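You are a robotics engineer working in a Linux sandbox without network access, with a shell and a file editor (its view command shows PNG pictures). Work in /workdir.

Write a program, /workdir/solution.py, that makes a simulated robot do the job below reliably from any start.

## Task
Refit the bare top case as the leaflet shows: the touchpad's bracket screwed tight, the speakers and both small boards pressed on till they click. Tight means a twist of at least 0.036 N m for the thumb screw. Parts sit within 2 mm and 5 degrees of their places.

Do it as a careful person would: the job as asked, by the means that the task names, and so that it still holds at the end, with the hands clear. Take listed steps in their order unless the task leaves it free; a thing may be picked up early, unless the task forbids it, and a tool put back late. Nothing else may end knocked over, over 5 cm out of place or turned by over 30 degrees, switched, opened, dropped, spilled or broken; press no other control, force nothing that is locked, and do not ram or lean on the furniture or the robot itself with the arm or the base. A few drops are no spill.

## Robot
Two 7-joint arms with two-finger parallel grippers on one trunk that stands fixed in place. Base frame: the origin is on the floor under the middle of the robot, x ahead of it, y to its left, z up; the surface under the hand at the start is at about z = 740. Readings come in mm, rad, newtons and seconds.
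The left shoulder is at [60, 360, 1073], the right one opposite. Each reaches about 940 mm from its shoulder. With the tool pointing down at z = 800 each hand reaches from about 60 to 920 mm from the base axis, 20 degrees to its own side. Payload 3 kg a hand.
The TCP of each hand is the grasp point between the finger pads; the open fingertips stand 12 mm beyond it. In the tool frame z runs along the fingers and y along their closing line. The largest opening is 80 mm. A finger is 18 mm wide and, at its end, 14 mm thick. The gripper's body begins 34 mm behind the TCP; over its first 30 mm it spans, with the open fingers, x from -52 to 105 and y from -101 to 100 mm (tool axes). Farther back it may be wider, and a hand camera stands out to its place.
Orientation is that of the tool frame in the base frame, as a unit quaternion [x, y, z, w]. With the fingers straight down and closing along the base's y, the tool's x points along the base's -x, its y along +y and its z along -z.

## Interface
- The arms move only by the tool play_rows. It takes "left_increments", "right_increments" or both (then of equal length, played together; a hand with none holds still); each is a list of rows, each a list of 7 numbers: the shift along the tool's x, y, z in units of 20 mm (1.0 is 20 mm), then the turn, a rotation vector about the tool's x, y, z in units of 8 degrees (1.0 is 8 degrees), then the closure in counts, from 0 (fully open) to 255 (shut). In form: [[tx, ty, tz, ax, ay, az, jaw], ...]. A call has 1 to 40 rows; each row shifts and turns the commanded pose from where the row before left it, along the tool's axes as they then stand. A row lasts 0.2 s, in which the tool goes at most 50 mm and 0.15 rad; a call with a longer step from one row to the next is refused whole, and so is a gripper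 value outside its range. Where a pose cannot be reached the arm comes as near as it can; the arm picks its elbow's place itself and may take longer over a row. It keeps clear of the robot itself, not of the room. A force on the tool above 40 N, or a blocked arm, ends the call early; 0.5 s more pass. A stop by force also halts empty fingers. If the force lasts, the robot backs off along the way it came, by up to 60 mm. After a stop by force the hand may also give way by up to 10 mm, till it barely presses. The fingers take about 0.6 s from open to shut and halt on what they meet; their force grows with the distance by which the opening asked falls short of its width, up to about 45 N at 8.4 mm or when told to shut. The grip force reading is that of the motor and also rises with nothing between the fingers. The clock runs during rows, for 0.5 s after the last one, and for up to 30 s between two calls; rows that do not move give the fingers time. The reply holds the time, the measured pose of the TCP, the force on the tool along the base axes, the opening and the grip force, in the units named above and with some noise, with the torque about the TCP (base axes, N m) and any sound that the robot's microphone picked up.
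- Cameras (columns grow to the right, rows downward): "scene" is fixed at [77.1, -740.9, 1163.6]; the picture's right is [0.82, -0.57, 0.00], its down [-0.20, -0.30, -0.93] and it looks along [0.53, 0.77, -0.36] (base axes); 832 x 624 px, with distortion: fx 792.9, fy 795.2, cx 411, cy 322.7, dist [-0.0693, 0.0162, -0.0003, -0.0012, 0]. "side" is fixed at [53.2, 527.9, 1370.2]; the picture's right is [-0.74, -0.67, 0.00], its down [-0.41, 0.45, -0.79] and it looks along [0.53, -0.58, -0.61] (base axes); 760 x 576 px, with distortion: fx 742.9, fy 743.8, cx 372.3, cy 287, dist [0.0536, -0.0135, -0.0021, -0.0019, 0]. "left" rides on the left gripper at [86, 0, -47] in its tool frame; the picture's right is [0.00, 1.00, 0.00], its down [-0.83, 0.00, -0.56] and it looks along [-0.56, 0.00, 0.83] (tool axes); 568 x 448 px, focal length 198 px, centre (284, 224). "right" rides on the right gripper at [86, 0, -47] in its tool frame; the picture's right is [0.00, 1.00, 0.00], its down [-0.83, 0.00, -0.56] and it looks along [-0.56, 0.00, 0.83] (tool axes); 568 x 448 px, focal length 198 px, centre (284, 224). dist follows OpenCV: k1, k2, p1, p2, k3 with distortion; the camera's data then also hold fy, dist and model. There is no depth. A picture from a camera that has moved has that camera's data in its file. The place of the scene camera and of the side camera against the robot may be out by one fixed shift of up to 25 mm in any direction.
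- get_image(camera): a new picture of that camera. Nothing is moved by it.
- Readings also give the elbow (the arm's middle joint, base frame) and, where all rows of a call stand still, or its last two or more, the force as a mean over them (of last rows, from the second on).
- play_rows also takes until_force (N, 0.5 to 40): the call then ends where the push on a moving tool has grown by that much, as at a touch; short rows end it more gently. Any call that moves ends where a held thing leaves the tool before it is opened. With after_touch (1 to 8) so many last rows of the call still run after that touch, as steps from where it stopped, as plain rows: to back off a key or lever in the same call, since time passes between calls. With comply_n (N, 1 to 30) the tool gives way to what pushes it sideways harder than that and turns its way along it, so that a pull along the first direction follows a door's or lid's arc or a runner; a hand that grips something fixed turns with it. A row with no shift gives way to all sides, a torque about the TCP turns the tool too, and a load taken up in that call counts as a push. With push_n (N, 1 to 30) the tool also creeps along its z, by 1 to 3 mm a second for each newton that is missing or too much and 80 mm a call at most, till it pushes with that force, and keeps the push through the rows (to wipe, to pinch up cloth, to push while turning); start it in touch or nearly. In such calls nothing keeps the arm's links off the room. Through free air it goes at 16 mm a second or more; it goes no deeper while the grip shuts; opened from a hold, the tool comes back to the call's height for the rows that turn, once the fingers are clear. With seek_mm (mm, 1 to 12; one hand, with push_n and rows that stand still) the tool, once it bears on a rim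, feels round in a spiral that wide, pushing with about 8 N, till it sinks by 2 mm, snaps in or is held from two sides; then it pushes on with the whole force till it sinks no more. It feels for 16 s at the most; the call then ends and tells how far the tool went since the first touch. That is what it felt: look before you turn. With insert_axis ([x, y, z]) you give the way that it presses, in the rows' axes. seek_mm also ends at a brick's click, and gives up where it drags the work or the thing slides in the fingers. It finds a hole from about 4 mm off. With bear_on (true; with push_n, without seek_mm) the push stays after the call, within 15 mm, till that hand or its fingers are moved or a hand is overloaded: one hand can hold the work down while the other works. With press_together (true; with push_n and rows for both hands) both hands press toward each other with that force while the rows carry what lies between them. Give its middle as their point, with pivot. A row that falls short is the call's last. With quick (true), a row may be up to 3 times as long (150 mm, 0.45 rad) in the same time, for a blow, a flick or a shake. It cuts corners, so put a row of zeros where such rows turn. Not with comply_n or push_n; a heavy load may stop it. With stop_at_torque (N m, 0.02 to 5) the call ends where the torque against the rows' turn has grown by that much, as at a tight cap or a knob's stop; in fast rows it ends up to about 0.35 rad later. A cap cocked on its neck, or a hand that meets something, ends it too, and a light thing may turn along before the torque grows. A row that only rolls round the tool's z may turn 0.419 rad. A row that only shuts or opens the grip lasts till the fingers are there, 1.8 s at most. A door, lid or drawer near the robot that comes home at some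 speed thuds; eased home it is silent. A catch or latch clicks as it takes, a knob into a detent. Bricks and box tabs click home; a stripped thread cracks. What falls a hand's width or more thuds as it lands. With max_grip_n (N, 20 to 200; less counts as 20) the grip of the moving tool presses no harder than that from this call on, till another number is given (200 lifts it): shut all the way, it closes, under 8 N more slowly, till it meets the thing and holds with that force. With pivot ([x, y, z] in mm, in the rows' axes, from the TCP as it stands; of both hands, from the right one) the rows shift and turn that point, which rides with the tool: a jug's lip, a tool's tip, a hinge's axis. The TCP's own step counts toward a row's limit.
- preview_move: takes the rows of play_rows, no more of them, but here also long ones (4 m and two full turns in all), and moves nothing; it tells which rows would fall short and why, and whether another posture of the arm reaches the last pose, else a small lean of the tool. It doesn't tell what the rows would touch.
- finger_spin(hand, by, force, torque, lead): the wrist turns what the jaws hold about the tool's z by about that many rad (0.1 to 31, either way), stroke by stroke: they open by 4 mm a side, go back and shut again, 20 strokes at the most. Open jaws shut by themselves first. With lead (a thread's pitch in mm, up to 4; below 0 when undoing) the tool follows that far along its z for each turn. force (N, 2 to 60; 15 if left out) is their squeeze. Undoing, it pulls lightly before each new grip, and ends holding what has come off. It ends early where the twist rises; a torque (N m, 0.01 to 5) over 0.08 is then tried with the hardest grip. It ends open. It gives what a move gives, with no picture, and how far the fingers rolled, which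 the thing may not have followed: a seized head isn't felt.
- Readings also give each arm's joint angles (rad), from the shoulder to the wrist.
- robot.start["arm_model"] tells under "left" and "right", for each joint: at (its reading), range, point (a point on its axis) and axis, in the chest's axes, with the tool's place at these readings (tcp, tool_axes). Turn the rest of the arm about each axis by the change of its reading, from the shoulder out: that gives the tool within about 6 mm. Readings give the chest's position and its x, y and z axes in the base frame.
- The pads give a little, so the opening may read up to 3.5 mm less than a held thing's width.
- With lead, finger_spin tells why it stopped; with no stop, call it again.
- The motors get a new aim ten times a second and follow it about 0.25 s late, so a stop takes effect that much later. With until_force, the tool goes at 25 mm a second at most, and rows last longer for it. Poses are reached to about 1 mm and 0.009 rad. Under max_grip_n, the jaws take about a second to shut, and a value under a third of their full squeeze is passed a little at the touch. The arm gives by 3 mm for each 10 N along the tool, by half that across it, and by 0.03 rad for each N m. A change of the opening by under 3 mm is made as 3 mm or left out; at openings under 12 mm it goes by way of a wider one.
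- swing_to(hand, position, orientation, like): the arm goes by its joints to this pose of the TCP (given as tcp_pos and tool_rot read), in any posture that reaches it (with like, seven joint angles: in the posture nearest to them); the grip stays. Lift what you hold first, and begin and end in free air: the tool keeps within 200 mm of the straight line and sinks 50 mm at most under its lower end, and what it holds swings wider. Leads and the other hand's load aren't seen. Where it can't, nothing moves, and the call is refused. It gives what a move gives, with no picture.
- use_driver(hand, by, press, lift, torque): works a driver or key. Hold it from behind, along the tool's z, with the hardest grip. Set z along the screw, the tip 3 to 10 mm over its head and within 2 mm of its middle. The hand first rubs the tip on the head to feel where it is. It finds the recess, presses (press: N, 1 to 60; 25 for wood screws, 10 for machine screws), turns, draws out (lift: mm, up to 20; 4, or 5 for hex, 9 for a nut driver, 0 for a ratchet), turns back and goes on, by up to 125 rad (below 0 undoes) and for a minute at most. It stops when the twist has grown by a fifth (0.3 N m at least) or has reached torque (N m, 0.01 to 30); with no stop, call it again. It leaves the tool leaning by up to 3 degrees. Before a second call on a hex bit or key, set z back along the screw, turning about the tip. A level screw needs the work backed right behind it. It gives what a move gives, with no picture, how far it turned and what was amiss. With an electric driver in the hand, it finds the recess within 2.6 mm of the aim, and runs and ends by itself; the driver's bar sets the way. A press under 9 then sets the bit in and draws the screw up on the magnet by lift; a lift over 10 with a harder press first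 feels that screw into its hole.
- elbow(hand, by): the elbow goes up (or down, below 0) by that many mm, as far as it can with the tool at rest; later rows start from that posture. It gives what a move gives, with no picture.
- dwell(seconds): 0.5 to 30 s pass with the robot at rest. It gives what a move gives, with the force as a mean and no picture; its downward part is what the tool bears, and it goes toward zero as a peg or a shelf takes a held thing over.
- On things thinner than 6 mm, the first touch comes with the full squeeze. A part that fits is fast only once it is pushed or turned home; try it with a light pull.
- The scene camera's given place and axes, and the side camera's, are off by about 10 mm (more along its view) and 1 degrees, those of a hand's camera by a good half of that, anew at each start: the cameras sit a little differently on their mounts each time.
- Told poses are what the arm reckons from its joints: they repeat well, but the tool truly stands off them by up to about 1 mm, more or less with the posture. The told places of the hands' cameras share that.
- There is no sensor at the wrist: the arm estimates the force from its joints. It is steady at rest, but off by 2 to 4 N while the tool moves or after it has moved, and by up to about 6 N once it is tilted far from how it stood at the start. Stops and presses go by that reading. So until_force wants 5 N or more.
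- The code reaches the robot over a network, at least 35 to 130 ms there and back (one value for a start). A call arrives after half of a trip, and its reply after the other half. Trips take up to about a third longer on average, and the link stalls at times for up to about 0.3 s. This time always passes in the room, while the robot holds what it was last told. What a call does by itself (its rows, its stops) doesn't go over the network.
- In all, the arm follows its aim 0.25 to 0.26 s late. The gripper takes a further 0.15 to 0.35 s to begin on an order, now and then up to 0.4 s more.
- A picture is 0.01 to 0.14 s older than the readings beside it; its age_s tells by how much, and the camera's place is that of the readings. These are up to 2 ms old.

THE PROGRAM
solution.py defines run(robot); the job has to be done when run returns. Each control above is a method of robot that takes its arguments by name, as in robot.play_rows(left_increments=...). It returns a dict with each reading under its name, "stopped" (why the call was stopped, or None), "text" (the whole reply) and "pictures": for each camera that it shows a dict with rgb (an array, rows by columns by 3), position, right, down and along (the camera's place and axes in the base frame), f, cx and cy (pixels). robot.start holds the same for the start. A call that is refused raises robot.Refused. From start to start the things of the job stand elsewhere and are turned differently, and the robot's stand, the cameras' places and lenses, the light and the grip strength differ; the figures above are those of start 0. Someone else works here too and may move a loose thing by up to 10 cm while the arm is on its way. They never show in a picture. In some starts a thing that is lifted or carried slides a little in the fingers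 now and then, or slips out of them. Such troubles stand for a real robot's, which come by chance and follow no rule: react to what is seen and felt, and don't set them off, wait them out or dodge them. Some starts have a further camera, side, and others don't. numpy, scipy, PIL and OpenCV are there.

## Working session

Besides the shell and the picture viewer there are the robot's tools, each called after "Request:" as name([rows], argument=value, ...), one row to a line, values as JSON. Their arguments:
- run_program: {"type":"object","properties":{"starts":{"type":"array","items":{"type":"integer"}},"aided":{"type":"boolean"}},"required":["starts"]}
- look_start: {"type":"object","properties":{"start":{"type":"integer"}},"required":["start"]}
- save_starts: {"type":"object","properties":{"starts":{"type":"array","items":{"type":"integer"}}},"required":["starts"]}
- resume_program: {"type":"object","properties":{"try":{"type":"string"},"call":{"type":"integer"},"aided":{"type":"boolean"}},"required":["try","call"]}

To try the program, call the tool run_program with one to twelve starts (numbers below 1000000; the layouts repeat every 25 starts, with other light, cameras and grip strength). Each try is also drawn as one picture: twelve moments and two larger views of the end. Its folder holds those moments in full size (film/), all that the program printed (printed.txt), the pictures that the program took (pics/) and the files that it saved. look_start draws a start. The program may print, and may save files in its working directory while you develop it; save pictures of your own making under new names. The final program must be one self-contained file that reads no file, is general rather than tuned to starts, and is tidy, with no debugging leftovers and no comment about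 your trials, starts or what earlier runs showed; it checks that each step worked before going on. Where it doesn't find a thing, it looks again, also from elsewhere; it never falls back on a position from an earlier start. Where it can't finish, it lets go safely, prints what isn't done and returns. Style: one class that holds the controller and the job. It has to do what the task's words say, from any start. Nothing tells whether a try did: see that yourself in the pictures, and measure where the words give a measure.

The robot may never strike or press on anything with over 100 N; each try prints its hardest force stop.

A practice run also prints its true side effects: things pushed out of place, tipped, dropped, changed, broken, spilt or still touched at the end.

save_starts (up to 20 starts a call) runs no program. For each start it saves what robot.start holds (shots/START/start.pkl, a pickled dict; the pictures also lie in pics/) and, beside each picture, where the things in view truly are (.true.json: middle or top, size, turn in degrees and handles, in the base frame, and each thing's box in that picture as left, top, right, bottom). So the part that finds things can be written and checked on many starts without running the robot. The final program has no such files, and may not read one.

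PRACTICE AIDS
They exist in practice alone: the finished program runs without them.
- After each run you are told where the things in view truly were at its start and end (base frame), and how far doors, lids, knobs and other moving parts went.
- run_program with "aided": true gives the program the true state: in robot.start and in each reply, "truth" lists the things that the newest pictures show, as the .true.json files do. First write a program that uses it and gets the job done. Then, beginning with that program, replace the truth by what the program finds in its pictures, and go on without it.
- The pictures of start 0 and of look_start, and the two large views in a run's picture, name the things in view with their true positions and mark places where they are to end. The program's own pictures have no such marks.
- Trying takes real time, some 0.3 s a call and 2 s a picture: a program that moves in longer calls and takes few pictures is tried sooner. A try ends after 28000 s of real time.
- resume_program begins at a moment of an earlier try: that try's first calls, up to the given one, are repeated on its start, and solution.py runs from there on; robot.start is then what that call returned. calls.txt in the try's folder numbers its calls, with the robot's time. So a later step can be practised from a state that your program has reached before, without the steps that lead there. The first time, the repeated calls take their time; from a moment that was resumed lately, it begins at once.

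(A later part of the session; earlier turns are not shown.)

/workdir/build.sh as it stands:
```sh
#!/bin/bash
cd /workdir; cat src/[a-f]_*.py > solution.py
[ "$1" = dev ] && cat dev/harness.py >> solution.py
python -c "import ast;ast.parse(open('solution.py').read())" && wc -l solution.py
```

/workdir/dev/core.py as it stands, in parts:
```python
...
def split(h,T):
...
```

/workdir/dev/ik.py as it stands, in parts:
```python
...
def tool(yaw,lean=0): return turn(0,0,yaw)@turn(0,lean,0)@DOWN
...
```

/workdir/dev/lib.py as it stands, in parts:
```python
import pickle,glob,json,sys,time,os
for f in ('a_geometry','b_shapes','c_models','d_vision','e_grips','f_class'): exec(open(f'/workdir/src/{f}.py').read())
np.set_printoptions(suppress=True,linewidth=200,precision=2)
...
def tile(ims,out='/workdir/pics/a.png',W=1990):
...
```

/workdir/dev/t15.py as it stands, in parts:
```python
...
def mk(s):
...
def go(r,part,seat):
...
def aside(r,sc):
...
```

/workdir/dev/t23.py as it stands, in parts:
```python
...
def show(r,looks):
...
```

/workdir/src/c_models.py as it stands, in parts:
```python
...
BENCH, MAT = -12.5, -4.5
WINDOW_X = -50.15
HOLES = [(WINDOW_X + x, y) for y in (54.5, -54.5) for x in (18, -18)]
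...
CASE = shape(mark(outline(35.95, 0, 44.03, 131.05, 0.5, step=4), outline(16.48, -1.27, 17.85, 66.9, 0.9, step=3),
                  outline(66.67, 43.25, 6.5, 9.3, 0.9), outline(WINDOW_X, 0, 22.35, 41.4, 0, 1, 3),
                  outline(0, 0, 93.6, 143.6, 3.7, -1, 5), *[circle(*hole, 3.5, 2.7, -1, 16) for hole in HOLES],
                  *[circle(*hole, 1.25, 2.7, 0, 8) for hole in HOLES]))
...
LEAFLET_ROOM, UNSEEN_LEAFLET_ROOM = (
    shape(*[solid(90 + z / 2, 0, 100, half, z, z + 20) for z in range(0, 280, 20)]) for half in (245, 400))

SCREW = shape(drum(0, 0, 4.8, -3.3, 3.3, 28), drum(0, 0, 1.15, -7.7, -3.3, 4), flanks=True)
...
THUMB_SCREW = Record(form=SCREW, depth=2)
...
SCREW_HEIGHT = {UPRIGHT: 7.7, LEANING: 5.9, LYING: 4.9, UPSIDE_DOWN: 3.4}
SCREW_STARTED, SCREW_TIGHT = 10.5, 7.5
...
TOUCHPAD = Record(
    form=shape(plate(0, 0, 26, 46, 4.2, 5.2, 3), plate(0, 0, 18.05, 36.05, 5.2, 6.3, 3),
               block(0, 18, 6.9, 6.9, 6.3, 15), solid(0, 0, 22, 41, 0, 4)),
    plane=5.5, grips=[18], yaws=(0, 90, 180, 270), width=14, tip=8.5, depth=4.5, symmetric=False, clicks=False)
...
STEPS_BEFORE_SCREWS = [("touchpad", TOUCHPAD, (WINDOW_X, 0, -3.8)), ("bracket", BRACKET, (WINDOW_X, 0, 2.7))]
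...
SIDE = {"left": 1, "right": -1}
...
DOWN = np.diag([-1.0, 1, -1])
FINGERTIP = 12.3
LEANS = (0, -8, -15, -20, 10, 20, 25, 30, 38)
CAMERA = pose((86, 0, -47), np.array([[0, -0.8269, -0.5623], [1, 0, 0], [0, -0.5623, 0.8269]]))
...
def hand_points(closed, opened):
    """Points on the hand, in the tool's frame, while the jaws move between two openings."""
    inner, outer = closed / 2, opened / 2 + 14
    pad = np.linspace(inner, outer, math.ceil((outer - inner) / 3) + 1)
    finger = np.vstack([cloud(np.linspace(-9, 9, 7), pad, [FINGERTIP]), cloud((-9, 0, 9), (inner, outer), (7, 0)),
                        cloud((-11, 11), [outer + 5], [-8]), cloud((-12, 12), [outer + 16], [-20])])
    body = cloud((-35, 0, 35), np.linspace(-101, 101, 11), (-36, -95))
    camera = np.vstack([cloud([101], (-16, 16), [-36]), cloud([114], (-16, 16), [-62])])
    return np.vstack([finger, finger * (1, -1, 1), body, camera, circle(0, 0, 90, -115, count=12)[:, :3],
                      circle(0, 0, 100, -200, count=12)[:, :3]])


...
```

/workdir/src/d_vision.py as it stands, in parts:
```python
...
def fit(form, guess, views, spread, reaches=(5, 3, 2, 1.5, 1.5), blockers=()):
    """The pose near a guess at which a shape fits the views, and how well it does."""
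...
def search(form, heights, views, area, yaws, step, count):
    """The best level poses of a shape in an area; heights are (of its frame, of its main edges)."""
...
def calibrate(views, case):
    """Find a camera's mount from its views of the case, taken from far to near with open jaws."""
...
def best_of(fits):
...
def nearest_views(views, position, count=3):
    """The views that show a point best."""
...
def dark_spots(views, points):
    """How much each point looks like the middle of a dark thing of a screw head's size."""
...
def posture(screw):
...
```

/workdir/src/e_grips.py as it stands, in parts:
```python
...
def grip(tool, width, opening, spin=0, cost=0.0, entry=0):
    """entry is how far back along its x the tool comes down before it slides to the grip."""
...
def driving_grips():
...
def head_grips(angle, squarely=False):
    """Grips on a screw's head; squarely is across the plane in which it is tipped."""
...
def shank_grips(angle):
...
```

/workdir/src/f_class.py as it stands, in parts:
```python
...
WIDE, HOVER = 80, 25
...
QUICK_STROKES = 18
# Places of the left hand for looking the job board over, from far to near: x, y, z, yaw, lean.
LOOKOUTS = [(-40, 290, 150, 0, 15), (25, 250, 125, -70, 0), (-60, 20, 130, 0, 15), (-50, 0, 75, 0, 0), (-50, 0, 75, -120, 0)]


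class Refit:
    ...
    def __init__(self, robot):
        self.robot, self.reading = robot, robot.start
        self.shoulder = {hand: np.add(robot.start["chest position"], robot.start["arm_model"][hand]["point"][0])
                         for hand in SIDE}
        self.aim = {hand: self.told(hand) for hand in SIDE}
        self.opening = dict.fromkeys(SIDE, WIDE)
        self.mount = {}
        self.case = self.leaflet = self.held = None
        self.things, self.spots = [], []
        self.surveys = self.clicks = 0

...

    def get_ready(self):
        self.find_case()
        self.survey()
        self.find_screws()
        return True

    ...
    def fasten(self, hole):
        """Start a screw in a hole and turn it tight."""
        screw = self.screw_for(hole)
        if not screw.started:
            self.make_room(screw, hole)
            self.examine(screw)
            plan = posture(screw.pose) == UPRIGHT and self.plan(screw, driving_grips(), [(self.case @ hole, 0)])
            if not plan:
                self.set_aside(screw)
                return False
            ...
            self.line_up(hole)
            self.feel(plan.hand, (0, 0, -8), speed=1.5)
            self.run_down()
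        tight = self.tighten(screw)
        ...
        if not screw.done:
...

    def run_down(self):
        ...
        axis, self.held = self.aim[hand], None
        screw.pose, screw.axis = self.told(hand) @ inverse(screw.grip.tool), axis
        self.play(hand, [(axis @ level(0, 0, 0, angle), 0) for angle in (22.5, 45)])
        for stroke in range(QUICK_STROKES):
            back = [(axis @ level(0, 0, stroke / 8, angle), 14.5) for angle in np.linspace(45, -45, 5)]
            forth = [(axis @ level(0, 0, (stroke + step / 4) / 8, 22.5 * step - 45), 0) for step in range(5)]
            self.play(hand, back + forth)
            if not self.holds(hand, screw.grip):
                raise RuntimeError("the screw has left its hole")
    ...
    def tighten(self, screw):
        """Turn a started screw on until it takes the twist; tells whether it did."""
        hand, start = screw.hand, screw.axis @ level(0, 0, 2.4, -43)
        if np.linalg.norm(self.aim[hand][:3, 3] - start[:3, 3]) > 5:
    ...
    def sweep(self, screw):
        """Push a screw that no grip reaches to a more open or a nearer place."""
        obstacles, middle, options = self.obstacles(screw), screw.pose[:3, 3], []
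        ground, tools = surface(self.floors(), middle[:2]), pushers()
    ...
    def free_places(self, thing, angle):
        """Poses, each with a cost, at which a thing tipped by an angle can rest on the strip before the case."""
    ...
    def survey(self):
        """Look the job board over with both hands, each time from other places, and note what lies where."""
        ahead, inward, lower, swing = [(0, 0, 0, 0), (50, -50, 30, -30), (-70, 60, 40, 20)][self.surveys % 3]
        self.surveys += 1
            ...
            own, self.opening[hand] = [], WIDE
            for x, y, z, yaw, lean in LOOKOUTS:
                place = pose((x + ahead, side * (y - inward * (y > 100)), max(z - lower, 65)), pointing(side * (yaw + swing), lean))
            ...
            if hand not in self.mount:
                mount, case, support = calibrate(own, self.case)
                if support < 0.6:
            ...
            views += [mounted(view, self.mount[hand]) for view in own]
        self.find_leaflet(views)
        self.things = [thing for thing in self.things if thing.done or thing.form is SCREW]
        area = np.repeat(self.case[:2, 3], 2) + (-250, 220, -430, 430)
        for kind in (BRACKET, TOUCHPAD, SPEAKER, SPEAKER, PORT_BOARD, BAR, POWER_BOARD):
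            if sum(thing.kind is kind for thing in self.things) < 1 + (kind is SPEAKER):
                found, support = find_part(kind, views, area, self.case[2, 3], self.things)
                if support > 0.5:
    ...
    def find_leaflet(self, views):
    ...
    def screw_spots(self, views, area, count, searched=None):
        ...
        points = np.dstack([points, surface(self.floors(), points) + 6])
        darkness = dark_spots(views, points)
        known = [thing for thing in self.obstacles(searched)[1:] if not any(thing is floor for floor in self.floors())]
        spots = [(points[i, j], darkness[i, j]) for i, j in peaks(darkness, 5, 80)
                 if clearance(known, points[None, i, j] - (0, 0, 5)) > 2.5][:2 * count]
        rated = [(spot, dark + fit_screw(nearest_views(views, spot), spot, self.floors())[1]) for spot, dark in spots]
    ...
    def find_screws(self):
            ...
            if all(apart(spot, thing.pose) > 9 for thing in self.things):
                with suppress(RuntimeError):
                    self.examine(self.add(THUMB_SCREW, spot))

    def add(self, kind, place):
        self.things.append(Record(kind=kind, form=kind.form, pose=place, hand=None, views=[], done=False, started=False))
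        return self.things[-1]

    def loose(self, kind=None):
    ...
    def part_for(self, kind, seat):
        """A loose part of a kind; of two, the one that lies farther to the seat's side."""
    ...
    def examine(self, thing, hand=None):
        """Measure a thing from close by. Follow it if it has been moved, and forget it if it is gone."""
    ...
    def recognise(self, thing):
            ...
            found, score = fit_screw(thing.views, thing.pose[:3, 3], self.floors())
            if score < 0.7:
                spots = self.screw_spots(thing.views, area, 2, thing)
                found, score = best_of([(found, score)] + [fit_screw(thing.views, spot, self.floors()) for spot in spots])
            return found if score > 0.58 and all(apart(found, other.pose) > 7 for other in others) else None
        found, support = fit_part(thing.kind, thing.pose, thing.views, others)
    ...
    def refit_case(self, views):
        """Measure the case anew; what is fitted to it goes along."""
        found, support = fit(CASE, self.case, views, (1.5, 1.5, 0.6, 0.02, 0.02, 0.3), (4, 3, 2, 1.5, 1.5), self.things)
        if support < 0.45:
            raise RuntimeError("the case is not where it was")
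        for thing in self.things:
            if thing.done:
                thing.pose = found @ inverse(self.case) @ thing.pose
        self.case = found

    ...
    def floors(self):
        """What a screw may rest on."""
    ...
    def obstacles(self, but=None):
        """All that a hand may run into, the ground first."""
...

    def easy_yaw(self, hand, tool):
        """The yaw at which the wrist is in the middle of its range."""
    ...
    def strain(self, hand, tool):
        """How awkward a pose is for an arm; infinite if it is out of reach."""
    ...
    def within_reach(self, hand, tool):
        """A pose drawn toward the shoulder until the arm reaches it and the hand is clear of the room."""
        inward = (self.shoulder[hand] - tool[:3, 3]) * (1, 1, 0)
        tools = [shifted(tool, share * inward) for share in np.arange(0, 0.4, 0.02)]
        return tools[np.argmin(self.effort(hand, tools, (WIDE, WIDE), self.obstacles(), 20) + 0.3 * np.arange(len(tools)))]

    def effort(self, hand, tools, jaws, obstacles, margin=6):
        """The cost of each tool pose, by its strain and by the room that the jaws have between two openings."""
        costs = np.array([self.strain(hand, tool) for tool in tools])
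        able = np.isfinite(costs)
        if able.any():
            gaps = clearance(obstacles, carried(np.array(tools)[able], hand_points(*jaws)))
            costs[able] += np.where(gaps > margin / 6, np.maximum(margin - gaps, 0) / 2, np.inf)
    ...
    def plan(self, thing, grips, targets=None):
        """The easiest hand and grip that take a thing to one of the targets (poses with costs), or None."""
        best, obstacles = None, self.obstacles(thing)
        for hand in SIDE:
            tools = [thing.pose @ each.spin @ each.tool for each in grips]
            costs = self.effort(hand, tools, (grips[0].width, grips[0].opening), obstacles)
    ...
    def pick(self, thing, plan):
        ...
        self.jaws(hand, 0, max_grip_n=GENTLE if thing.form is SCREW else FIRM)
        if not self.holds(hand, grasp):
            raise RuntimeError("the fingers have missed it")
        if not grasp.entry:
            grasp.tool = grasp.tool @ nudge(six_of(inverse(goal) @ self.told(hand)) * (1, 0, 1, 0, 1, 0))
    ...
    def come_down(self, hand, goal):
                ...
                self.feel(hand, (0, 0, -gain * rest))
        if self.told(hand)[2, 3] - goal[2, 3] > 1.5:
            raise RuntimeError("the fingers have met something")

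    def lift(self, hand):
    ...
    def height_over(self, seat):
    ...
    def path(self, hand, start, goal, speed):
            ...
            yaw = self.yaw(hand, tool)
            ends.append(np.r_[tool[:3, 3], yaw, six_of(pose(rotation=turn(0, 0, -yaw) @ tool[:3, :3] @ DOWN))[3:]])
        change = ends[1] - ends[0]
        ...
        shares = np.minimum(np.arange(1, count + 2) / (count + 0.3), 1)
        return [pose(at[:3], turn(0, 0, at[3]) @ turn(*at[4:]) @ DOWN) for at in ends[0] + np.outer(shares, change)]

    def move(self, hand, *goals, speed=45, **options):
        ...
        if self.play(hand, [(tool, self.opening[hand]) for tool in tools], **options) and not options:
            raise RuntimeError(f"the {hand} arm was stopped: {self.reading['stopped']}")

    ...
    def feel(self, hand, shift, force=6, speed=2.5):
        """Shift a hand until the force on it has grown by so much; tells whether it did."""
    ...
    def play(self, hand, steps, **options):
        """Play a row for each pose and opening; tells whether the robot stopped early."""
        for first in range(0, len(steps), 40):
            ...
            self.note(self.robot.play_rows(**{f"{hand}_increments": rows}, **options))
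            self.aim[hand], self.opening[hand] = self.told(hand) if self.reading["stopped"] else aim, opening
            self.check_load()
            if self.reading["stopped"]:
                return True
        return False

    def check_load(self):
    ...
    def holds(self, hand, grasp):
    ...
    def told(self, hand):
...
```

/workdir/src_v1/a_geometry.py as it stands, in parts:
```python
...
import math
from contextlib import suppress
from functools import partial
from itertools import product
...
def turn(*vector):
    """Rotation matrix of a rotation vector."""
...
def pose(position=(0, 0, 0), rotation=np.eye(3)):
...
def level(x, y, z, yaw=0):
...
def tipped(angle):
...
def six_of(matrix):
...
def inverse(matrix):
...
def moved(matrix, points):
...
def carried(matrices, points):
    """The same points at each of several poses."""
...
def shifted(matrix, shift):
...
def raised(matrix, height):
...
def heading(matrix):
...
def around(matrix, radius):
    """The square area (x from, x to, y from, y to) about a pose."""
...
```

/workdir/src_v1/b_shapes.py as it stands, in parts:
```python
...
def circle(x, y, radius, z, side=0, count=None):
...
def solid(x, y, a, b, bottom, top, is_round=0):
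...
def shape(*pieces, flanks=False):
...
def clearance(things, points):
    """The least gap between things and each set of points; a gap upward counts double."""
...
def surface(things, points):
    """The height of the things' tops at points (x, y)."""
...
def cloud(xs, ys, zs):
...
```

View /workdir/pics/a.png

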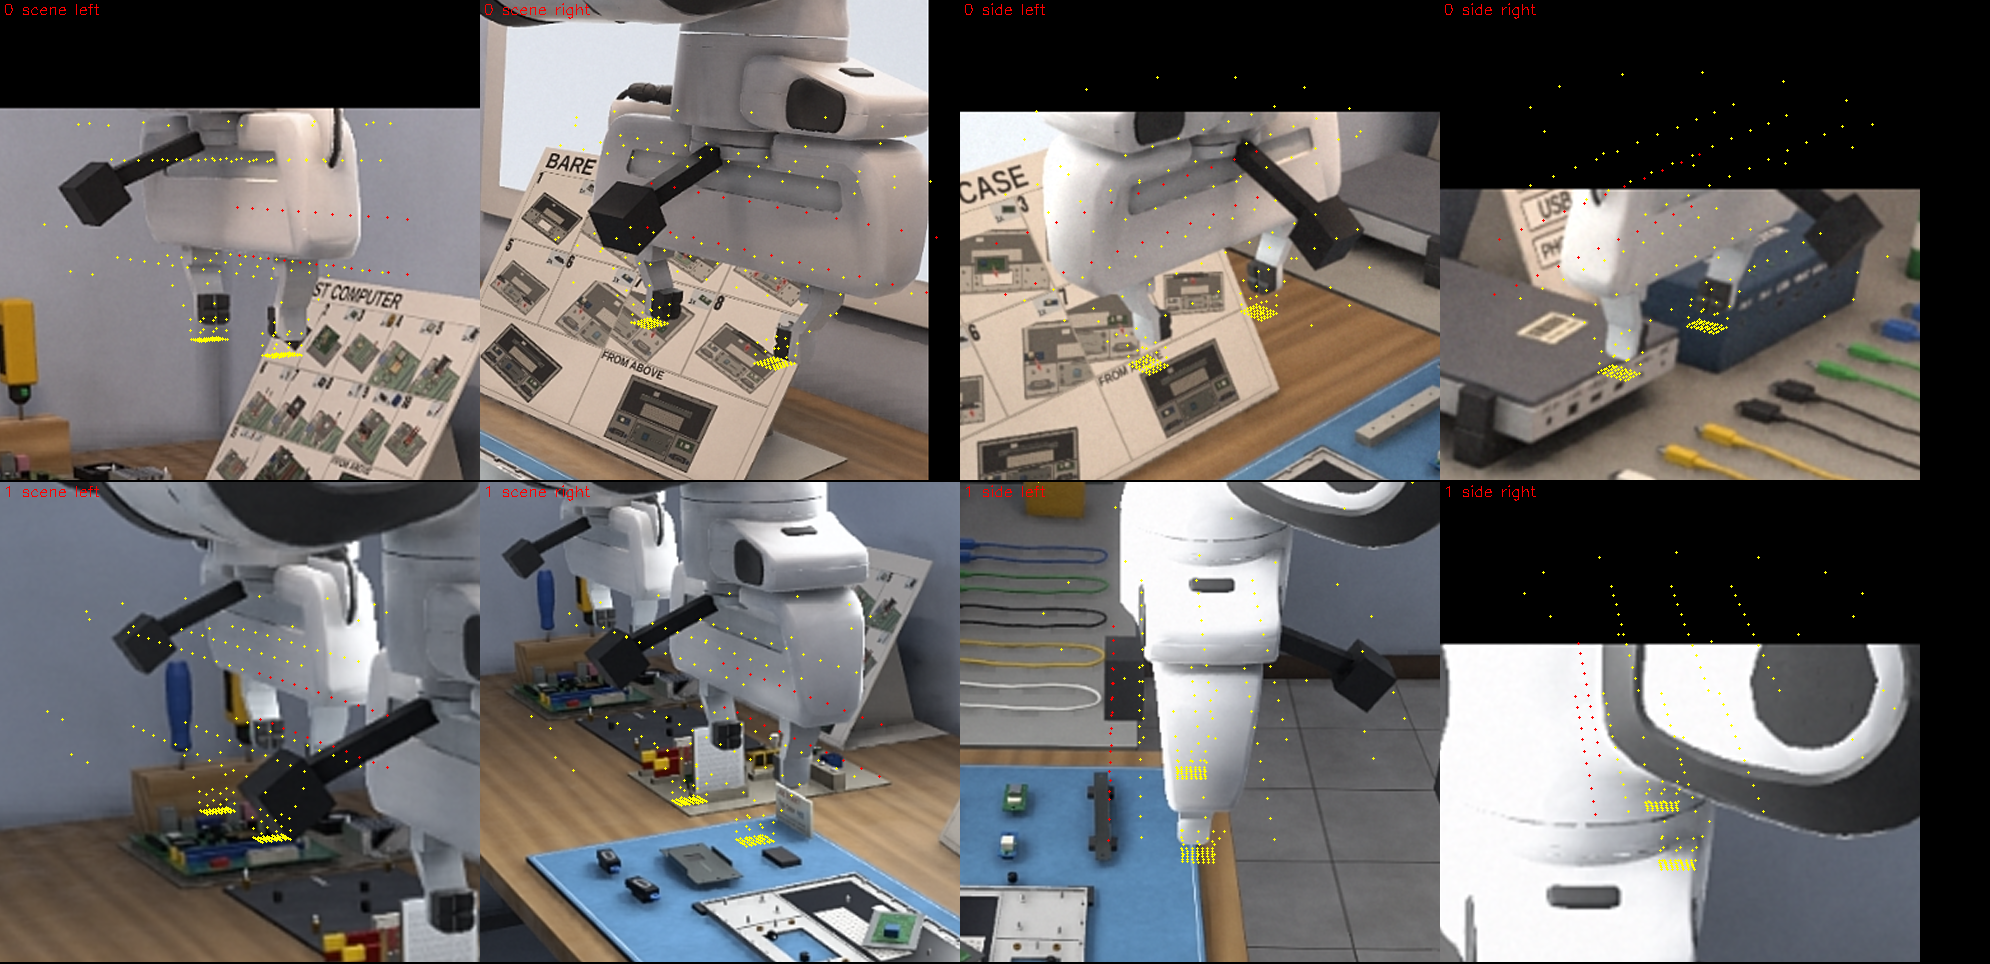

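```bash
cd /workdir; cp -r src src_v2; cat > dev/p1.py <<'E'
import re
def sub(f,a,b):
    p=f'/workdir/src/{f}.py'; s=open(p).read(); assert s.count(a)==1,(f,s.count(a),a); open(p,'w').write(s.replace(a,b))
E
cat > dev/p2.py <<'E'
from p1 import sub
C='c_models'; F='f_class'; G='e_grips'; V='d_vision'
sub(C,"shape(*[solid(90 + z / 2, 0, 100, half, z, z + 20) for z in range(0, 280, 20)])","shape(*[solid(94 + z / 2, 0, 100, half, z, z + 10) for z in range(0, 280, 10)])")
sub(C,"body = cloud((-35, 0, 35), np.linspace(-101, 101, 11), (-36, -95))","body = np.vstack([cloud((-26, 0, 26), np.linspace(-101, 101, 11), [-36]), cloud((-34, 34), (-101, 0, 101), [-95])])")
sub(C,"LEANS = (0, -8, -15, -20, 10, 20, 25, 30, 38)","LEANS = (0, -8, -15, -20, 10, 20, 25, 30, 38, 46)")
# lookouts
sub(F,"""# Places of the left hand for looking the job board over, from far to near: x, y, z, yaw, lean.
LOOKOUTS = [(-40, 290, 150, 0, 15), (25, 250, 125, -70, 0), (-60, 20, 130, 0, 15), (-50, 0, 75, 0, 0), (-50, 0, 75, -120, 0)]
""","""# Places of the left hand (x, y, z, yaw, lean) for looking at the case from far to near, and round the job board's rim.
LOOKOUTS = [(-40, 290, 150, 0, 15), (25, 250, 125, -70, 0), (-60, 20, 130, 0, 15), (-50, 0, 75, 0, 0), (-50, 0, 75, -120, 0)]
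OUTPOSTS = [(70, 140, 90, -40, 0), (100, 360, 90, 0, 10), (-30, 380, 90, 10, 10), (-170, 350, 90, 0, 0), (-170, 120, 90, 0, 0)]
""")
sub(F,"""        self.things, self.spots = [], []
""","""        self.things, self.spots, self.blanks, self.failures = [], [], [], []
""")
sub(F,"""[(0, 0, 0, 0), (50, -50, 30, -30), (-70, 60, 40, 20)][self.surveys % 3]""","""[(0, 0, 0, 0), (40, -40, 20, -30), (-40, 60, 20, 30)][self.surveys % 3]""")
sub(F,"for x, y, z, yaw, lean in LOOKOUTS:","for x, y, z, yaw, lean in LOOKOUTS + OUTPOSTS:")
sub(F,"calibrate(own, self.case)","calibrate(own[:len(LOOKOUTS)], self.case)")
sub(F,"""        self.find_leaflet(views)
        self.things = [thing for thing in self.things if thing.done or thing.form is SCREW]
        area = np.repeat(self.case[:2, 3], 2) + (-250, 220, -430, 430)
""","""        self.things = [thing for thing in self.things if thing.done or thing.form is SCREW]
        self.refit_case(nearest_views(views, self.case[:3, 3], 4))
        self.find_leaflet(views)
        area = np.repeat(self.case[:2, 3], 2) + (-270, 220, -470, 470)
""")
sub(F,"""        darkness = dark_spots(views, points)
""","""        darkness = dark_spots(views, points)
        for blank in self.blanks:
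            darkness[np.linalg.norm(points[..., :2] - blank[:2, 3], axis=2) < 9] *= 0.6
""")
sub(F,"""                with suppress(RuntimeError):
                    self.examine(self.add(THUMB_SCREW, spot))
""","""                try:
                    self.examine(self.add(THUMB_SCREW, spot))
                except RuntimeError:
                    self.blanks.append(spot)
""")
sub('a_geometry',"from contextlib import suppress\n","")
sub(F,"""            if score < 0.7:
                spots""","""            if score < 0.55:
                spots""")
sub(F,"score > 0.58 and","score > 0.47 and")
# case
sub(F,'''        """Measure the case anew; what is fitted to it goes along."""
        found, support = fit(CASE, self.case, views, (1.5, 1.5, 0.6, 0.02, 0.02, 0.3), (4, 3, 2, 1.5, 1.5), self.things)
        if support < 0.45:
''','''        """Measure the case anew; what is fitted to it goes along."""
        measure = partial(fit, CASE, views=views, spread=(1.5, 1.5, 0.6, 0.02, 0.02, 0.3), reaches=(4, 3, 2, 1.5, 1.5), blockers=self.things)
        found, support = measure(self.case)
        if support < 0.72:
            guesses = search(CASE, (self.case[2, 3], 0.5), views, around(self.case, 50), heading(self.case) + np.arange(-4, 5), 2, 2)
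            found, support = best_of([(found, support + 0.05), *map(measure, guesses)])
        if support < 0.5:
''')
sub(F,"""            if thing.done:
                thing.pose = found @""","""            if thing.done or thing.started:
                thing.pose = found @""")
sub(F,"screw.pose, screw.axis = self.told(hand) @ inverse(screw.grip.tool), axis\n        self.play(hand, [(axis @ level(0, 0, 0, angle), 0) for angle in (22.5, 45)])\n",
 "screw.pose, screw.axis = self.told(hand) @ inverse(screw.grip.tool), inverse(self.case) @ axis\n        self.move(hand, axis @ level(0, 0, 0, 45))\n")
sub(F,"""            self.play(hand, back + forth)
            if not""","""            if self.play(hand, back + forth):
                raise RuntimeError("the fingers have met something")
            if not""")
sub(F,"screw.hand, screw.axis @ level","screw.hand, self.case @ screw.axis @ level")
sub(F,"""            self.feel(plan.hand, (0, 0, -8), speed=1.5)
""","""            if not self.feel(plan.hand, (0, 0, -11), speed=1.5) or abs(self.height_over(hole) + 0.8) > 2.5:
                raise RuntimeError("it does not go into its hole")
""")
# reach, failures
sub(F,"""        inward = (self.shoulder[hand] - tool[:3, 3]) * (1, 1, 0)
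        tools = [shifted(tool, share * inward) for share in np.arange(0, 0.4, 0.02)]
        return tools[np.argmin(self.effort(hand, tools, (WIDE, WIDE), self.obstacles(), 20) + 0.3 * np.arange(len(tools)))]
""","""        inward = (self.shoulder[hand] - tool[:3, 3]) * (1, 1, 0)
        shifts = np.array([share * inward + (0, 0, up) for share, up in product(np.arange(0, 0.4, 0.02), (0, 30, 60, 100))])
        costs = self.effort(hand, [shifted(tool, shift) for shift in shifts], (WIDE, WIDE), self.obstacles(), 20)
        return shifted(tool, shifts[np.argmin(costs + np.linalg.norm(shifts, axis=1) / 40)])
""")
sub(F,'"""A pose drawn toward the shoulder until','"""A pose drawn up or toward the shoulder until')
sub(F,'''        """The cost of each tool pose, by its strain and by the room that the jaws have between two openings."""
        costs = np.array([self.strain(hand, tool) for tool in tools])
''','''        """The cost of each tool pose: its strain, earlier failures, and the room for the jaws between two openings."""
        tools, failed = np.array(tools), 0
        for failure in self.failures:
            alike = np.abs(tools[:, :3, 1:3] * failure[:3, 1:3]).sum(1) if False else np.abs((tools[:, :3, 1:3] * failure[:3, 1:3]).sum(1))
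            failed += (alike > (0.94, 0.98)).all(1) & (np.linalg.norm((tools - failure)[:, :2, 3], axis=1) < 8)
        costs = np.array([self.strain(hand, tool) for tool in tools]) + np.where(failed < 2, 5 * failed, np.inf)
'''.replace("np.abs(tools[:, :3, 1:3] * failure[:3, 1:3]).sum(1) if False else ",""))
sub(F,"carried(np.array(tools)[able],","carried(tools[able],")
sub(F,'''        best, obstacles = None, self.obstacles(thing)
        for hand in SIDE:
            tools = [thing.pose @ each.spin''','''        best, obstacles, place = None, self.obstacles(thing), self.resting(thing)
        for hand in SIDE:
            tools = [place @ each.spin''')
sub(F,'''    def easy_yaw(self''','''    def resting(self, thing):
        """A thing's pose, lifted out of its floor if it was measured a little too low."""
        least = surface(self.floors(), thing.pose[:2, 3]) + (SCREW_HEIGHT[posture(thing.pose)] if thing.form is SCREW else 0)
        return raised(thing.pose, np.clip(least - thing.pose[2, 3], 0, 1.5))

    def easy_yaw(self''')
sub(F,"self.obstacles(screw), screw.pose[:3, 3], []","self.obstacles(screw), self.resting(screw)[:3, 3], []")
sub(F,"""        if not self.holds(hand, grasp):
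            raise RuntimeError("the fingers have missed it")
""","""        if not self.holds(hand, grasp):
            self.fail(goal, "the fingers have missed it")
""")
sub(F,"""        if self.told(hand)[2, 3] - goal[2, 3] > 1.5:
            raise RuntimeError("the fingers have met something")
""","""        if self.told(hand)[2, 3] - goal[2, 3] > 1.5:
            self.fail(goal, "the fingers have met something")
""")
sub(F,'''    def get_ready(self):''','''    def fail(self, tool, mishap):
        """Give a step up, and shun from now on the pose of the tool at which it went wrong."""
        self.failures.append(tool)
        raise RuntimeError(mishap)

    def get_ready(self):''')
sub(F,"""            raise RuntimeError(f"the {hand} arm was stopped: {self.reading['stopped']}")""","""            self.fail(goals[-1], f"the {hand} arm has not arrived")""")
sub(F,"""six_of(pose(rotation=turn(0, 0, -yaw) @ tool[:3, :3] @ DOWN))[3:]])""","""six_of(pose(rotation=tool[:3, :3] @ DOWN @ turn(0, 0, -yaw)))[3:]])""")
sub(F,"turn(0, 0, at[3]) @ turn(*at[4:]) @ DOWN","turn(*at[4:]) @ turn(0, 0, at[3]) @ DOWN")
sub(F,'''tells whether the robot stopped early."""''','''tells whether the robot stopped early or fell short."""''')
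sub(F,"""            self.aim[hand], self.opening[hand] = self.told(hand) if self.reading["stopped"] else aim, opening
            self.check_load()
            if self.reading["stopped"]:
                return True
""","""            halted = self.reading["stopped"] or np.abs(six_of(inverse(aim) @ self.told(hand))).max() > 6
            self.aim[hand], self.opening[hand] = self.told(hand) if halted else aim, opening
            self.check_load()
            if halted:
                return True
""")
E
cd dev; python p2.py; cd ..; ./build.sh dev; cd dev; cat > t23b.py <<'E'
from t23 import *
ims=[]
for s in (0,4):
    r=mk(s)
    for ahead,inward,lower,swing in [(0, 0, 0, 0), (40, -40, 20, -30), (-40, 60, 20, 30)]:
        ims+=show(r,[(x+ahead,y-inward*(y>100),max(z-lower,65),yaw+swing,lean) for x,y,z,yaw,lean in LOOKOUTS+OUTPOSTS])
tile(ims,W=2100)
E
python t23b.py
```

```text
1543 solution.py
```

View /workdir/pics/a.png

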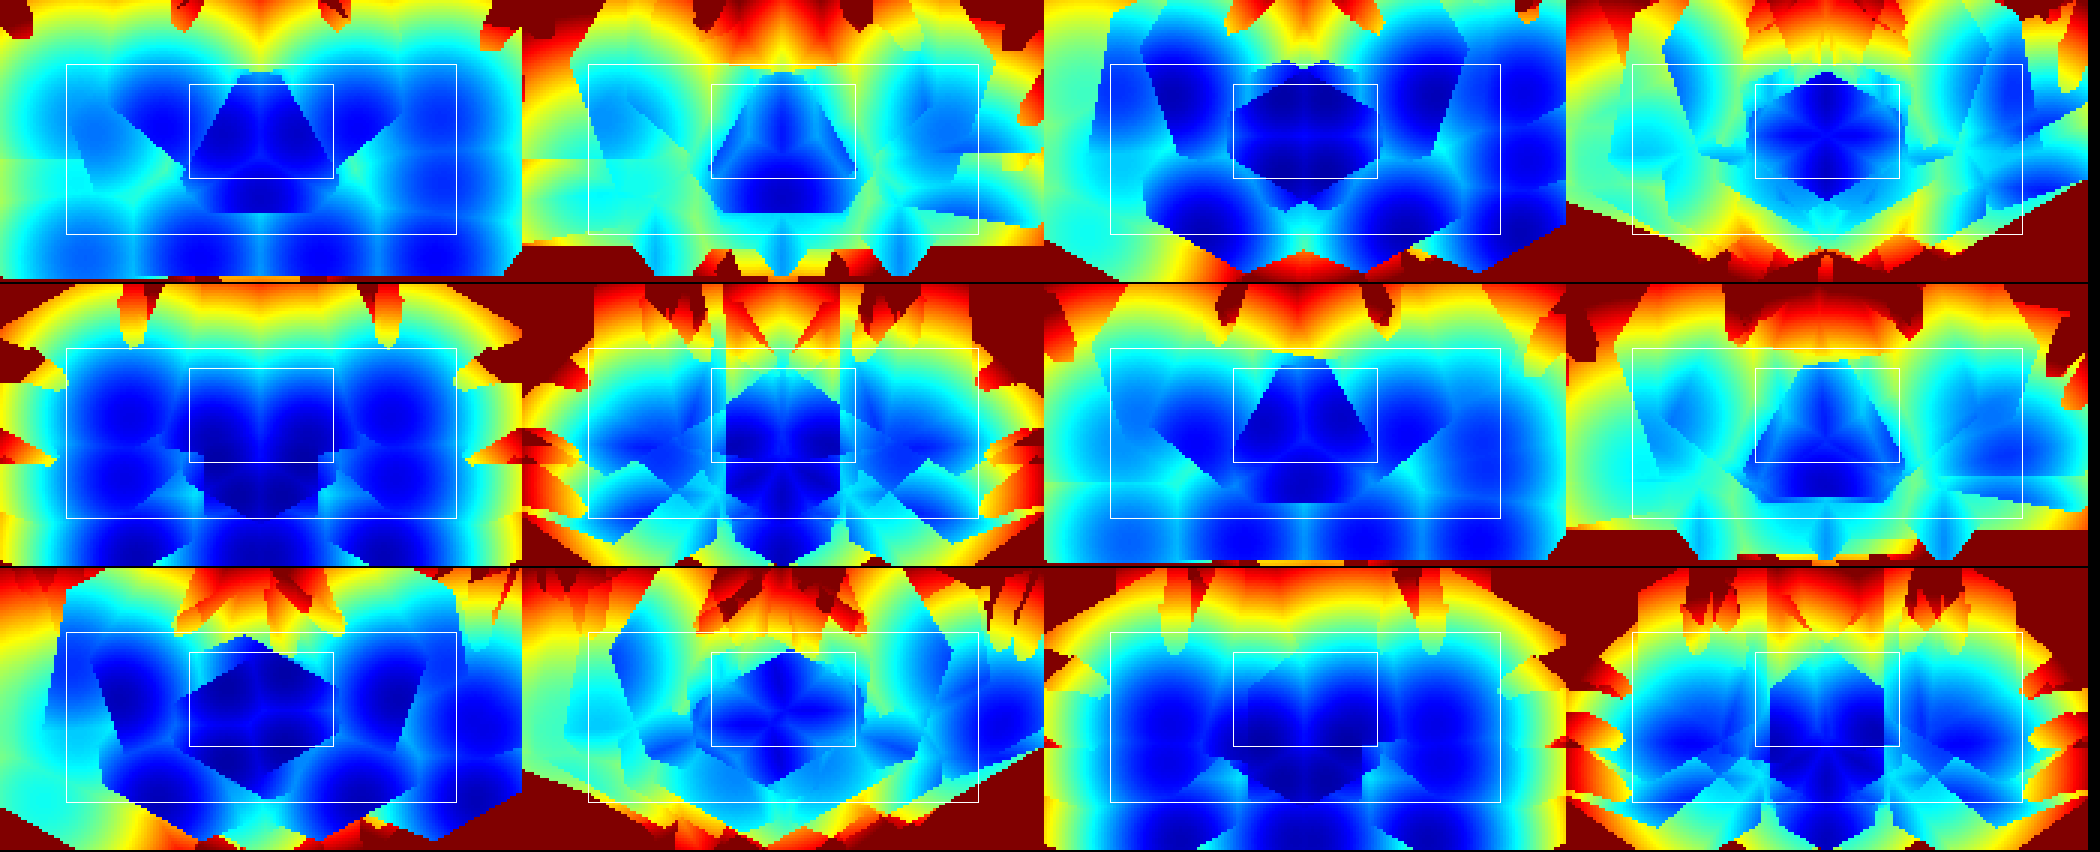

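```bash
cd /workdir/dev; cat > p2.py <<'E'
from p1 import sub
F='f_class'
sub(F,"OUTPOSTS = [(70, 140, 90, -40, 0), (100, 360, 90, 0, 10), (-30, 380, 90, 10, 10), (-170, 350, 90, 0, 0), (-170, 120, 90, 0, 0)]",
"OUTPOSTS = [(-10, 180, 85, 0, 0), (110, 170, 85, 0, 10), (110, 360, 90, 0, 10), (-30, 380, 90, 10, 10),\n            (-170, 350, 90, 0, 0), (-170, 120, 90, 0, 0)]")
E
python p2.py; seq 0 24 | xargs -P2 -n13 python t15.py | sort -n
cat > t26.py <<'E'
from t15 import *
r=mk(22); r.leaflet.pose=r.case@level(175,0,BENCH); P=r.loose(TOUCHPAD)[0]; print(six_of(inverse(r.case)@P.pose)); print(go(r,P,level(WINDOW_X,0,-3.8)))
r=mk(4); sc=r.loose(THUMB_SCREW)[0]
for yaw in range(0,360,45):
    sc.pose=r.case@level(158,-395,BENCH+4.9,yaw)@tipped(90); print(yaw,aside(r,sc),end='; ')
E
python t26.py
```

```text
0 Ar2/L0 Ar4/L0 Al2/L0 to:l2/L0 br:r3/L0 S:l3/L0 S:l4/L0 S:r3/L0 S:r4/L0 lef:r3/L0 rig:l3/L0 pow:r1/L0 por:r2/L0 sup:r1/L0 3
1 ANONE Ar3/L0 to:r2/L0 br:l3/L0 S:Hr3/L0>l3/L0 S:l4/L0 S:r3/L0 S:r4/L0 lef:l3/L0 rig:l3/L0 pow:r2/L0 por:r2/L0 sup:r1/L0 1
2 to:l7/L15 br:l3/L0 S:l3/L0 S:l4/L0 S:r3/L0 S:r4/L0 lef:l3/L0 rig:l3/L0 pow:r6/L8 por:r2/L0 sup:r7/L8 0
3 to:l2/L0 br:l3/L0 S:l3/L0 S:r4/L0 S:r3/L0 S:r4/L0 lef:l3/L0 rig:r3/L0 pow:r1/L0 por:r2/L0 sup:r1/L0 0
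4 to:l1/L0 br:l4/L0 S:l3/L0 S:r4/L0 S:r3/L0 S:ANONE>Hl3/L0>r4/L0 lef:l3/L0 rig:r6/L0 pow:r9/L15 por:r2/L0 sup:r13/L20 0
5 Ar1/L0 Ar2/L0 to:l1/L0 br:l3/L0 S:l3/L0 S:l4/L0 S:r3/L0 S:r4/L0 lef:l3/L0 rig:l3/L0 pow:r2/L0 por:r2/L0 sup:r1/L0 2
6 to:l2/L0 br:l3/L0 S:l3/L0 S:l4/L0 S:r3/L0 S:r4/L0 lef:l3/L0 rig:l3/L0 pow:l4/L0 por:r2/L0 sup:l1/L0 0
7 to:l1/L0 br:l3/L0 S:l3/L0 S:l4/L0 S:l3/L0 S:r4/L0 lef:l4/L0 rig:l3/L0 pow:l1/L0 por:r2/L0 sup:l1/L0 0
8 to:l2/L0 br:l3/L0 S:l3/L0 S:Hl1/L0>l4/L0 S:r3/L0 S:Ar5/L0>Hr3/L0>r4/L0 lef:l3/L0 rig:r3/L0 pow:r1/L0 por:r2/L0 sup:r1/L0 1
9 Al1/L0 to:l1/L0 br:l3/L0 S:l3/L0 S:Ar6/L0>l4/L0 S:r3/L0 S:r4/L0 lef:l3/L0 rig:l3/L0 pow:l4/L0 por:r2/L0 sup:l1/L0 1
10 to:l2/L0 br:l3/L0 S:Ar5/L0>Hr3/L0>l3/L0 S:l4/L0 S:Ar10/L8>Hr3/L0>l3/L0 S:Hr8/L0>l4/L0 lef:l3/L0 rig:l3/L0 pow:l4/L0 por:r2/L0 sup:l1/L0 1
11 to:r4/L8 br:l3/L0 S:Hr1/L0>r3/L0 S:r4/L0 S:r3/L0 S:Ar5/L0>r4/L0 lef:r3/L0 rig:r3/L0 pow:r2/L0 por:r2/L0 sup:r1/L0 1
12 to:l2/L0 br:l3/L0 S:l3/L0 S:l4/L0 S:r3/L0 S:r4/L0 lef:l3/L0 rig:l3/L0 pow:r2/L0 por:r2/L0 sup:r1/L0 0
13 to:l1/L0 br:l3/L0 S:l3/L0 S:l4/L0 S:r3/L0 S:r4/L0 lef:r3/L0 rig:l3/L0 pow:r1/L0 por:r2/L0 sup:r1/L0 0
14 Ar1/L0 to:l1/L0 br:l3/L0 S:l3/L0 S:l4/L0 S:Ar7/L8>l3/L0 S:r4/L0 lef:l4/L0 rig:l3/L0 pow:l2/L0 por:r2/L0 sup:l1/L0 1
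15 Al7/L0 to:l1/L0 br:l3/L0 S:Hl3/L0>l3/L0 S:l4/L0 S:r3/L0 S:r4/L0 lef:l4/L0 rig:l3/L0 pow:l5/L0 por:r2/L0 sup:l1/L0 0
16 to:l7/L10 br:l3/L0 S:l3/L0 S:l4/L0 S:Ar13/L20>l3/L0 S:Ar16/L30>l4/L0 lef:l4/L0 rig:l3/L0 pow:>r1/L0>l2/L0 por:r2/L0 sup:l11/L15 1
17 to:l1/L0 br:l3/L0 S:l3/L0 S:l4/L0 S:Ar4/L0>l3/L0 S:r4/L0 lef:l4/L0 rig:l3/L0 pow:l1/L0 por:r2/L0 sup:l1/L0 1
18 to:l2/L0 br:l3/L0 S:l3/L0 S:ANONE>Hl3/L0>l4/L0 S:Ar6/L0>Ur10/L0>r3/L0 S:r4/L0 lef:l3/L0 rig:r3/L0 pow:r1/L0 por:r2/L0 sup:r1/L0 2
19 to:l5/L10 br:l3/L0 S:l3/L0 S:l4/L0 S:Ar10/L20>l3/L0 S:r5/L0 lef:l4/L0 rig:l3/L0 pow:l17/L30 por:r3/L0 sup:l7/L8 1
20 to:l1/L0 br:l3/L0 S:l3/L0 S:Ar7/L0>l4/L0 S:r3/L0 S:l4/L0 lef:l3/L0 rig:l3/L0 pow:l9/L20 por:r2/L0 sup:l4/L0 1
21 to:r1/L0 br:l3/L0 S:Ar4/L0>l3/L0 S:Hl1/L0>l4/L0 S:r3/L0 S:r4/L0 lef:r3/L0 rig:l3/L0 pow:r1/L0 por:r2/L0 sup:r1/L0 1
22 to:l9/L20 br:l3/L0 S:l3/L0 S:l4/L0 S:Hr1/L0>r3/L0 S:r4/L0 lef:l3/L0 rig:l3/L0 pow:r6/L8 por:r2/L0 sup:r7/L8 0
23 Ar3/L0 to:l2/L0 br:l3/L0 S:l3/L0 S:l4/L0 S:r3/L0 S:r4/L0 lef:r3/L0 rig:l3/L0 pow:r1/L0 por:r2/L0 sup:r1/L0 1
24 Ar3/L0 Al2/L0 to:r2/L0 br:r3/L0 S:r3/L0 S:r4/L0 S:r3/L0 S:r4/L0 lef:r3/L0 rig:l3/L0 pow:r2/L0 por:r2/L0 sup:r1/L0 2
[101.   18.    2.5   0.    0.  -50. ]
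l10/L20
0 ANONE; 45 ANONE; 90 ANONE; 135 ANONE; 180 ANONE; 225 ANONE; 270 ANONE; 315 ANONE; 
```

```bash
cd /workdir/dev; cat > p2.py <<'E'
from p1 import sub
G='e_grips'
sub(G,"(0, -3, 3, -5, 5))","(0, -3, 3, -5, 5, -7, 7))")
sub(G,"cost = abs(aside) / 3 + 2","cost = aside ** 2 / 9 + 2")
E
python p2.py; python t26.py; cat > t27.py <<'E'
from t15 import *
class Done(Exception): pass
def solve(r,sc,hole):
    o=''
    for _ in range(6):
        a=posture(sc.pose)
        if a==0 and r.plan(sc,driving_grips(),[(r.case@hole,0)]): return o+'D'
        if a in(90,180) and r.plan(sc,shank_grips(a)): return o+'H'
        if a==46 and r.plan(sc,head_grips(a,True),r.free_places(sc,0)): return o+'U'
        if p:=r.plan(sc,head_grips(a),r.free_places(sc,a)): return o+'A%.0f'%p.cost
        try: r.sweep(sc); o+='s'
        except RuntimeError: return o+'FAIL'
    return o+'FAIL'
def mock(r):
    for n in 'travel come_down feel move withdraw'.split(): setattr(r,n,lambda *a,**k:None)
    return r
def rand(seed,area):
    g=np.random.default_rng(seed); s=seed%25; r=mock(mk(s))
    for n,k,seat in STEPS_BEFORE_SCREWS:
        p=r.part_for(k,level(*seat)); p.pose=r.case@level(*seat); p.done=True
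    sc=r.loose(THUMB_SCREW)[0]
    while True:
        a=g.choice([0,0,46,90,90,180]); xy=g.uniform(area[::2],area[1::2]); P=r.case@level(*xy,0)
        P=level(*P[:2,3],surface(r.floors(),P[:2,3])+SCREW_HEIGHT[a],g.uniform(0,360))@tipped(a)
        pts=moved(P,np.vstack([circle(0,0,4.8,z,count=12)[:,:3] for z in (-3.3,3.3)]+[[(0,0,-7.6)]]))
        if clearance(r.obstacles(sc),pts)>-0.6: break
    sc.pose=P; return r,sc,a,xy
if __name__=='__main__':
    area=np.array(eval(sys.argv[1]),float)
    for seed in map(int,sys.argv[2:]):
        r,sc,a,xy=rand(seed,area); print(seed,int(r.case[0,3]),a,xy.round(),solve(r,sc,level(*HOLES[0],SCREW_STARTED)),flush=True)
E
time (seq 0 199 | xargs -P2 -n100 python t27.py '(-230,170,-430,150)' > mc1.txt); awk '{print $NF}' mc1.txt | sed 's/[0-9]*$//' | sort | uniq -c; grep FAIL mc1.txt
```

```text
[101.   18.    2.5   0.    0.  -50. ]
l10/L20
0 Ar25/L38; 45 Ar26/L38; 90 Ar25/L38; 135 Ar26/L38; 180 Ar25/L38; 225 Ar26/L38; 270 Ar25/L38; 315 Ar26/L38;      74 A
     43 D
      2 FAIL
     64 H
     15 U
      1 sH
      1 ssA
141 775 46 [ 169. -429.] FAIL
179 775 180 [146. 127.] FAIL
real	0m44.332s
user	1m9.724s
sys	0m0.797s
```

```bash
cd /workdir/dev; time (seq 0 199 | xargs -P2 -n100 python t27.py '(-104,0,-100,100)' > mc2.txt); awk '{print $NF}' mc2.txt | sed 's/[0-9]*$//' | sort | uniq -c; grep FAIL mc2.txt
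```

```text
     97 A
     43 D
      2 FAIL
     43 H
     12 U
      3 sH
83 625 90 [-99.  26.] FAIL
189 675 46 [-78. -20.] FAIL
real	0m54.124s
user	1m38.406s
sys	0m1.178s
```

```bash
cd /workdir; ./build.sh dev
```

```text
1544 solution.py
```

Request:
run_program(starts=[147,144])

```text
start 147: the program ran to its end; ended at 339 s after 167 calls; force stops 0; side effects: none; picture: runs/017_start147/film.png
truly, at the start (base frame, mm): touchpad middle [826.0, 38.0, 762.0], turned -140.0 degrees; steel bracket middle [680.0, 270.0, 760.0], turned -93.0 degrees; keyboard support bar middle [620.0, -255.0, 760.0], turned -88.0 degrees; thumb screw middle [581.0, -128.0, 754.0], turned 66.0 degrees; thumb screw middle [579.0, -15.0, 754.0], turned 19.0 degrees; thumb screw middle [548.0, -323.0, 754.0], turned -73.0 degrees; thumb screw middle [692.0, -147.0, 754.0], turned 44.0 degrees; speaker middle [590.0, 220.0, 761.0], turned -82.0 degrees; speaker middle [590.0, 320.0, 761.0], turned -96.0 degrees; power button board middle [715.0, -195.0, 761.0], turned -90.0 degrees; port board middle [715.0, -285.0, 760.0], turned -90.0 degrees; blue job board middle [690.0, 20.0, 766.0], turned -90.0 degrees; bare top case middle [725.0, 20.0, 754.0], turned -90.0 degrees; test drive middle [815.0, 510.0, 794.0], turned -90.0 degrees
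truly, at the end (base frame, mm): touchpad middle [826.0, 38.0, 762.0], turned -140.0 degrees; steel bracket middle [680.0, 270.0, 760.0], turned -93.0 degrees; keyboard support bar middle [620.0, -255.0, 760.0], turned -88.0 degrees; thumb screw middle [590.0, -71.0, 753.0], turned 49.0 degrees; thumb screw middle [579.0, -15.0, 754.0], turned 19.0 degrees; thumb screw middle [548.0, -323.0, 754.0], turned -73.0 degrees; thumb screw middle [692.0, -147.0, 754.0], turned 44.0 degrees; speaker middle [590.0, 220.0, 761.0], turned -82.0 degrees; speaker middle [590.0, 320.0, 761.0], turned -96.0 degrees; power button board middle [715.0, -195.0, 761.0], turned -90.0 degrees; port board middle [715.0, -285.0, 760.0], turned -90.0 degrees; data lead middle [727.0, -550.0, 743.0]
touchpad: no grip reaches the part
touchpad: no grip reaches the part
touchpad: no grip reaches the part
touchpad: no grip reaches the part
touchpad: no grip reaches the part
touchpad: no grip reaches the part
touchpad: no grip reaches the part
touchpad: no grip reaches the part
touchpad: no grip reaches the part
touchpad: no grip reaches the part
touchpad: no grip reaches the part
touchpad: no grip reaches the part
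Not done: touchpad, bracket, thumb screw 1, thumb screw 2, thumb screw 3, thumb screw 4, left speaker, right speaker, power button board, port board, support bar
t 338.9 clicks 0 cpu 77

start 144: the program ran to its end; ended at 1066 s after 514 calls; force stops 0; side effects: none; picture: runs/017_start144/film.png
truly, at the start (base frame, mm): touchpad middle [836.0, 413.0, 757.0], turned -167.0 degrees; steel bracket middle [730.0, 370.0, 760.0], turned -93.0 degrees; keyboard support bar middle [670.0, -155.0, 760.0], turned -88.0 degrees; thumb screw middle [634.0, 54.0, 754.0], turned 120.0 degrees; thumb screw middle [660.0, 68.0, 754.0], turned -176.0 degrees; thumb screw middle [813.0, -257.0, 754.0], turned -84.0 degrees; thumb screw middle [880.0, -125.0, 754.0], turned 122.0 degrees; speaker middle [640.0, 320.0, 761.0], turned -82.0 degrees; speaker middle [640.0, 420.0, 761.0], turned -96.0 degrees; power button board middle [765.0, -95.0, 760.0], turned -90.0 degrees; port board middle [765.0, -185.0, 760.0], turned -90.0 degrees; data lead middle [777.0, -450.0, 743.0]; blue job board middle [740.0, 120.0, 766.0], turned -90.0 degrees; bare top case middle [775.0, 120.0, 754.0], turned -90.0 degrees; data plug middle [911.0, -421.0, 745.0], turned -90.0 degrees
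truly, at the end (base frame, mm): touchpad middle [725.0, 120.0, 756.0], turned -90.0 degrees; steel bracket middle [725.0, 119.0, 759.0], turned -90.0 degrees; keyboard support bar middle [821.0, 120.0, 757.0], turned -90.0 degrees; thumb screw middle [707.0, 174.0, 758.0], turned 162.0 degrees; thumb screw middle [743.0, 174.0, 758.0], turned 163.0 degrees; thumb screw middle [707.0, 65.0, 758.0], turned -173.0 degrees; thumb screw middle [743.0, 65.0, 758.0], turned -132.0 degrees; speaker middle [706.0, 15.0, 757.0], turned -90.0 degrees; speaker middle [706.0, 225.0, 757.0], turned -90.0 degrees; power button board middle [744.0, 225.0, 758.0], turned -90.0 degrees; port board middle [744.0, 15.0, 758.0], turned -90.0 degrees; data lead middle [777.0, -450.0, 743.0]
support bar: it does not go down onto its seat
The top case is refitted.
t 1065.8 clicks 4 cpu 71
```

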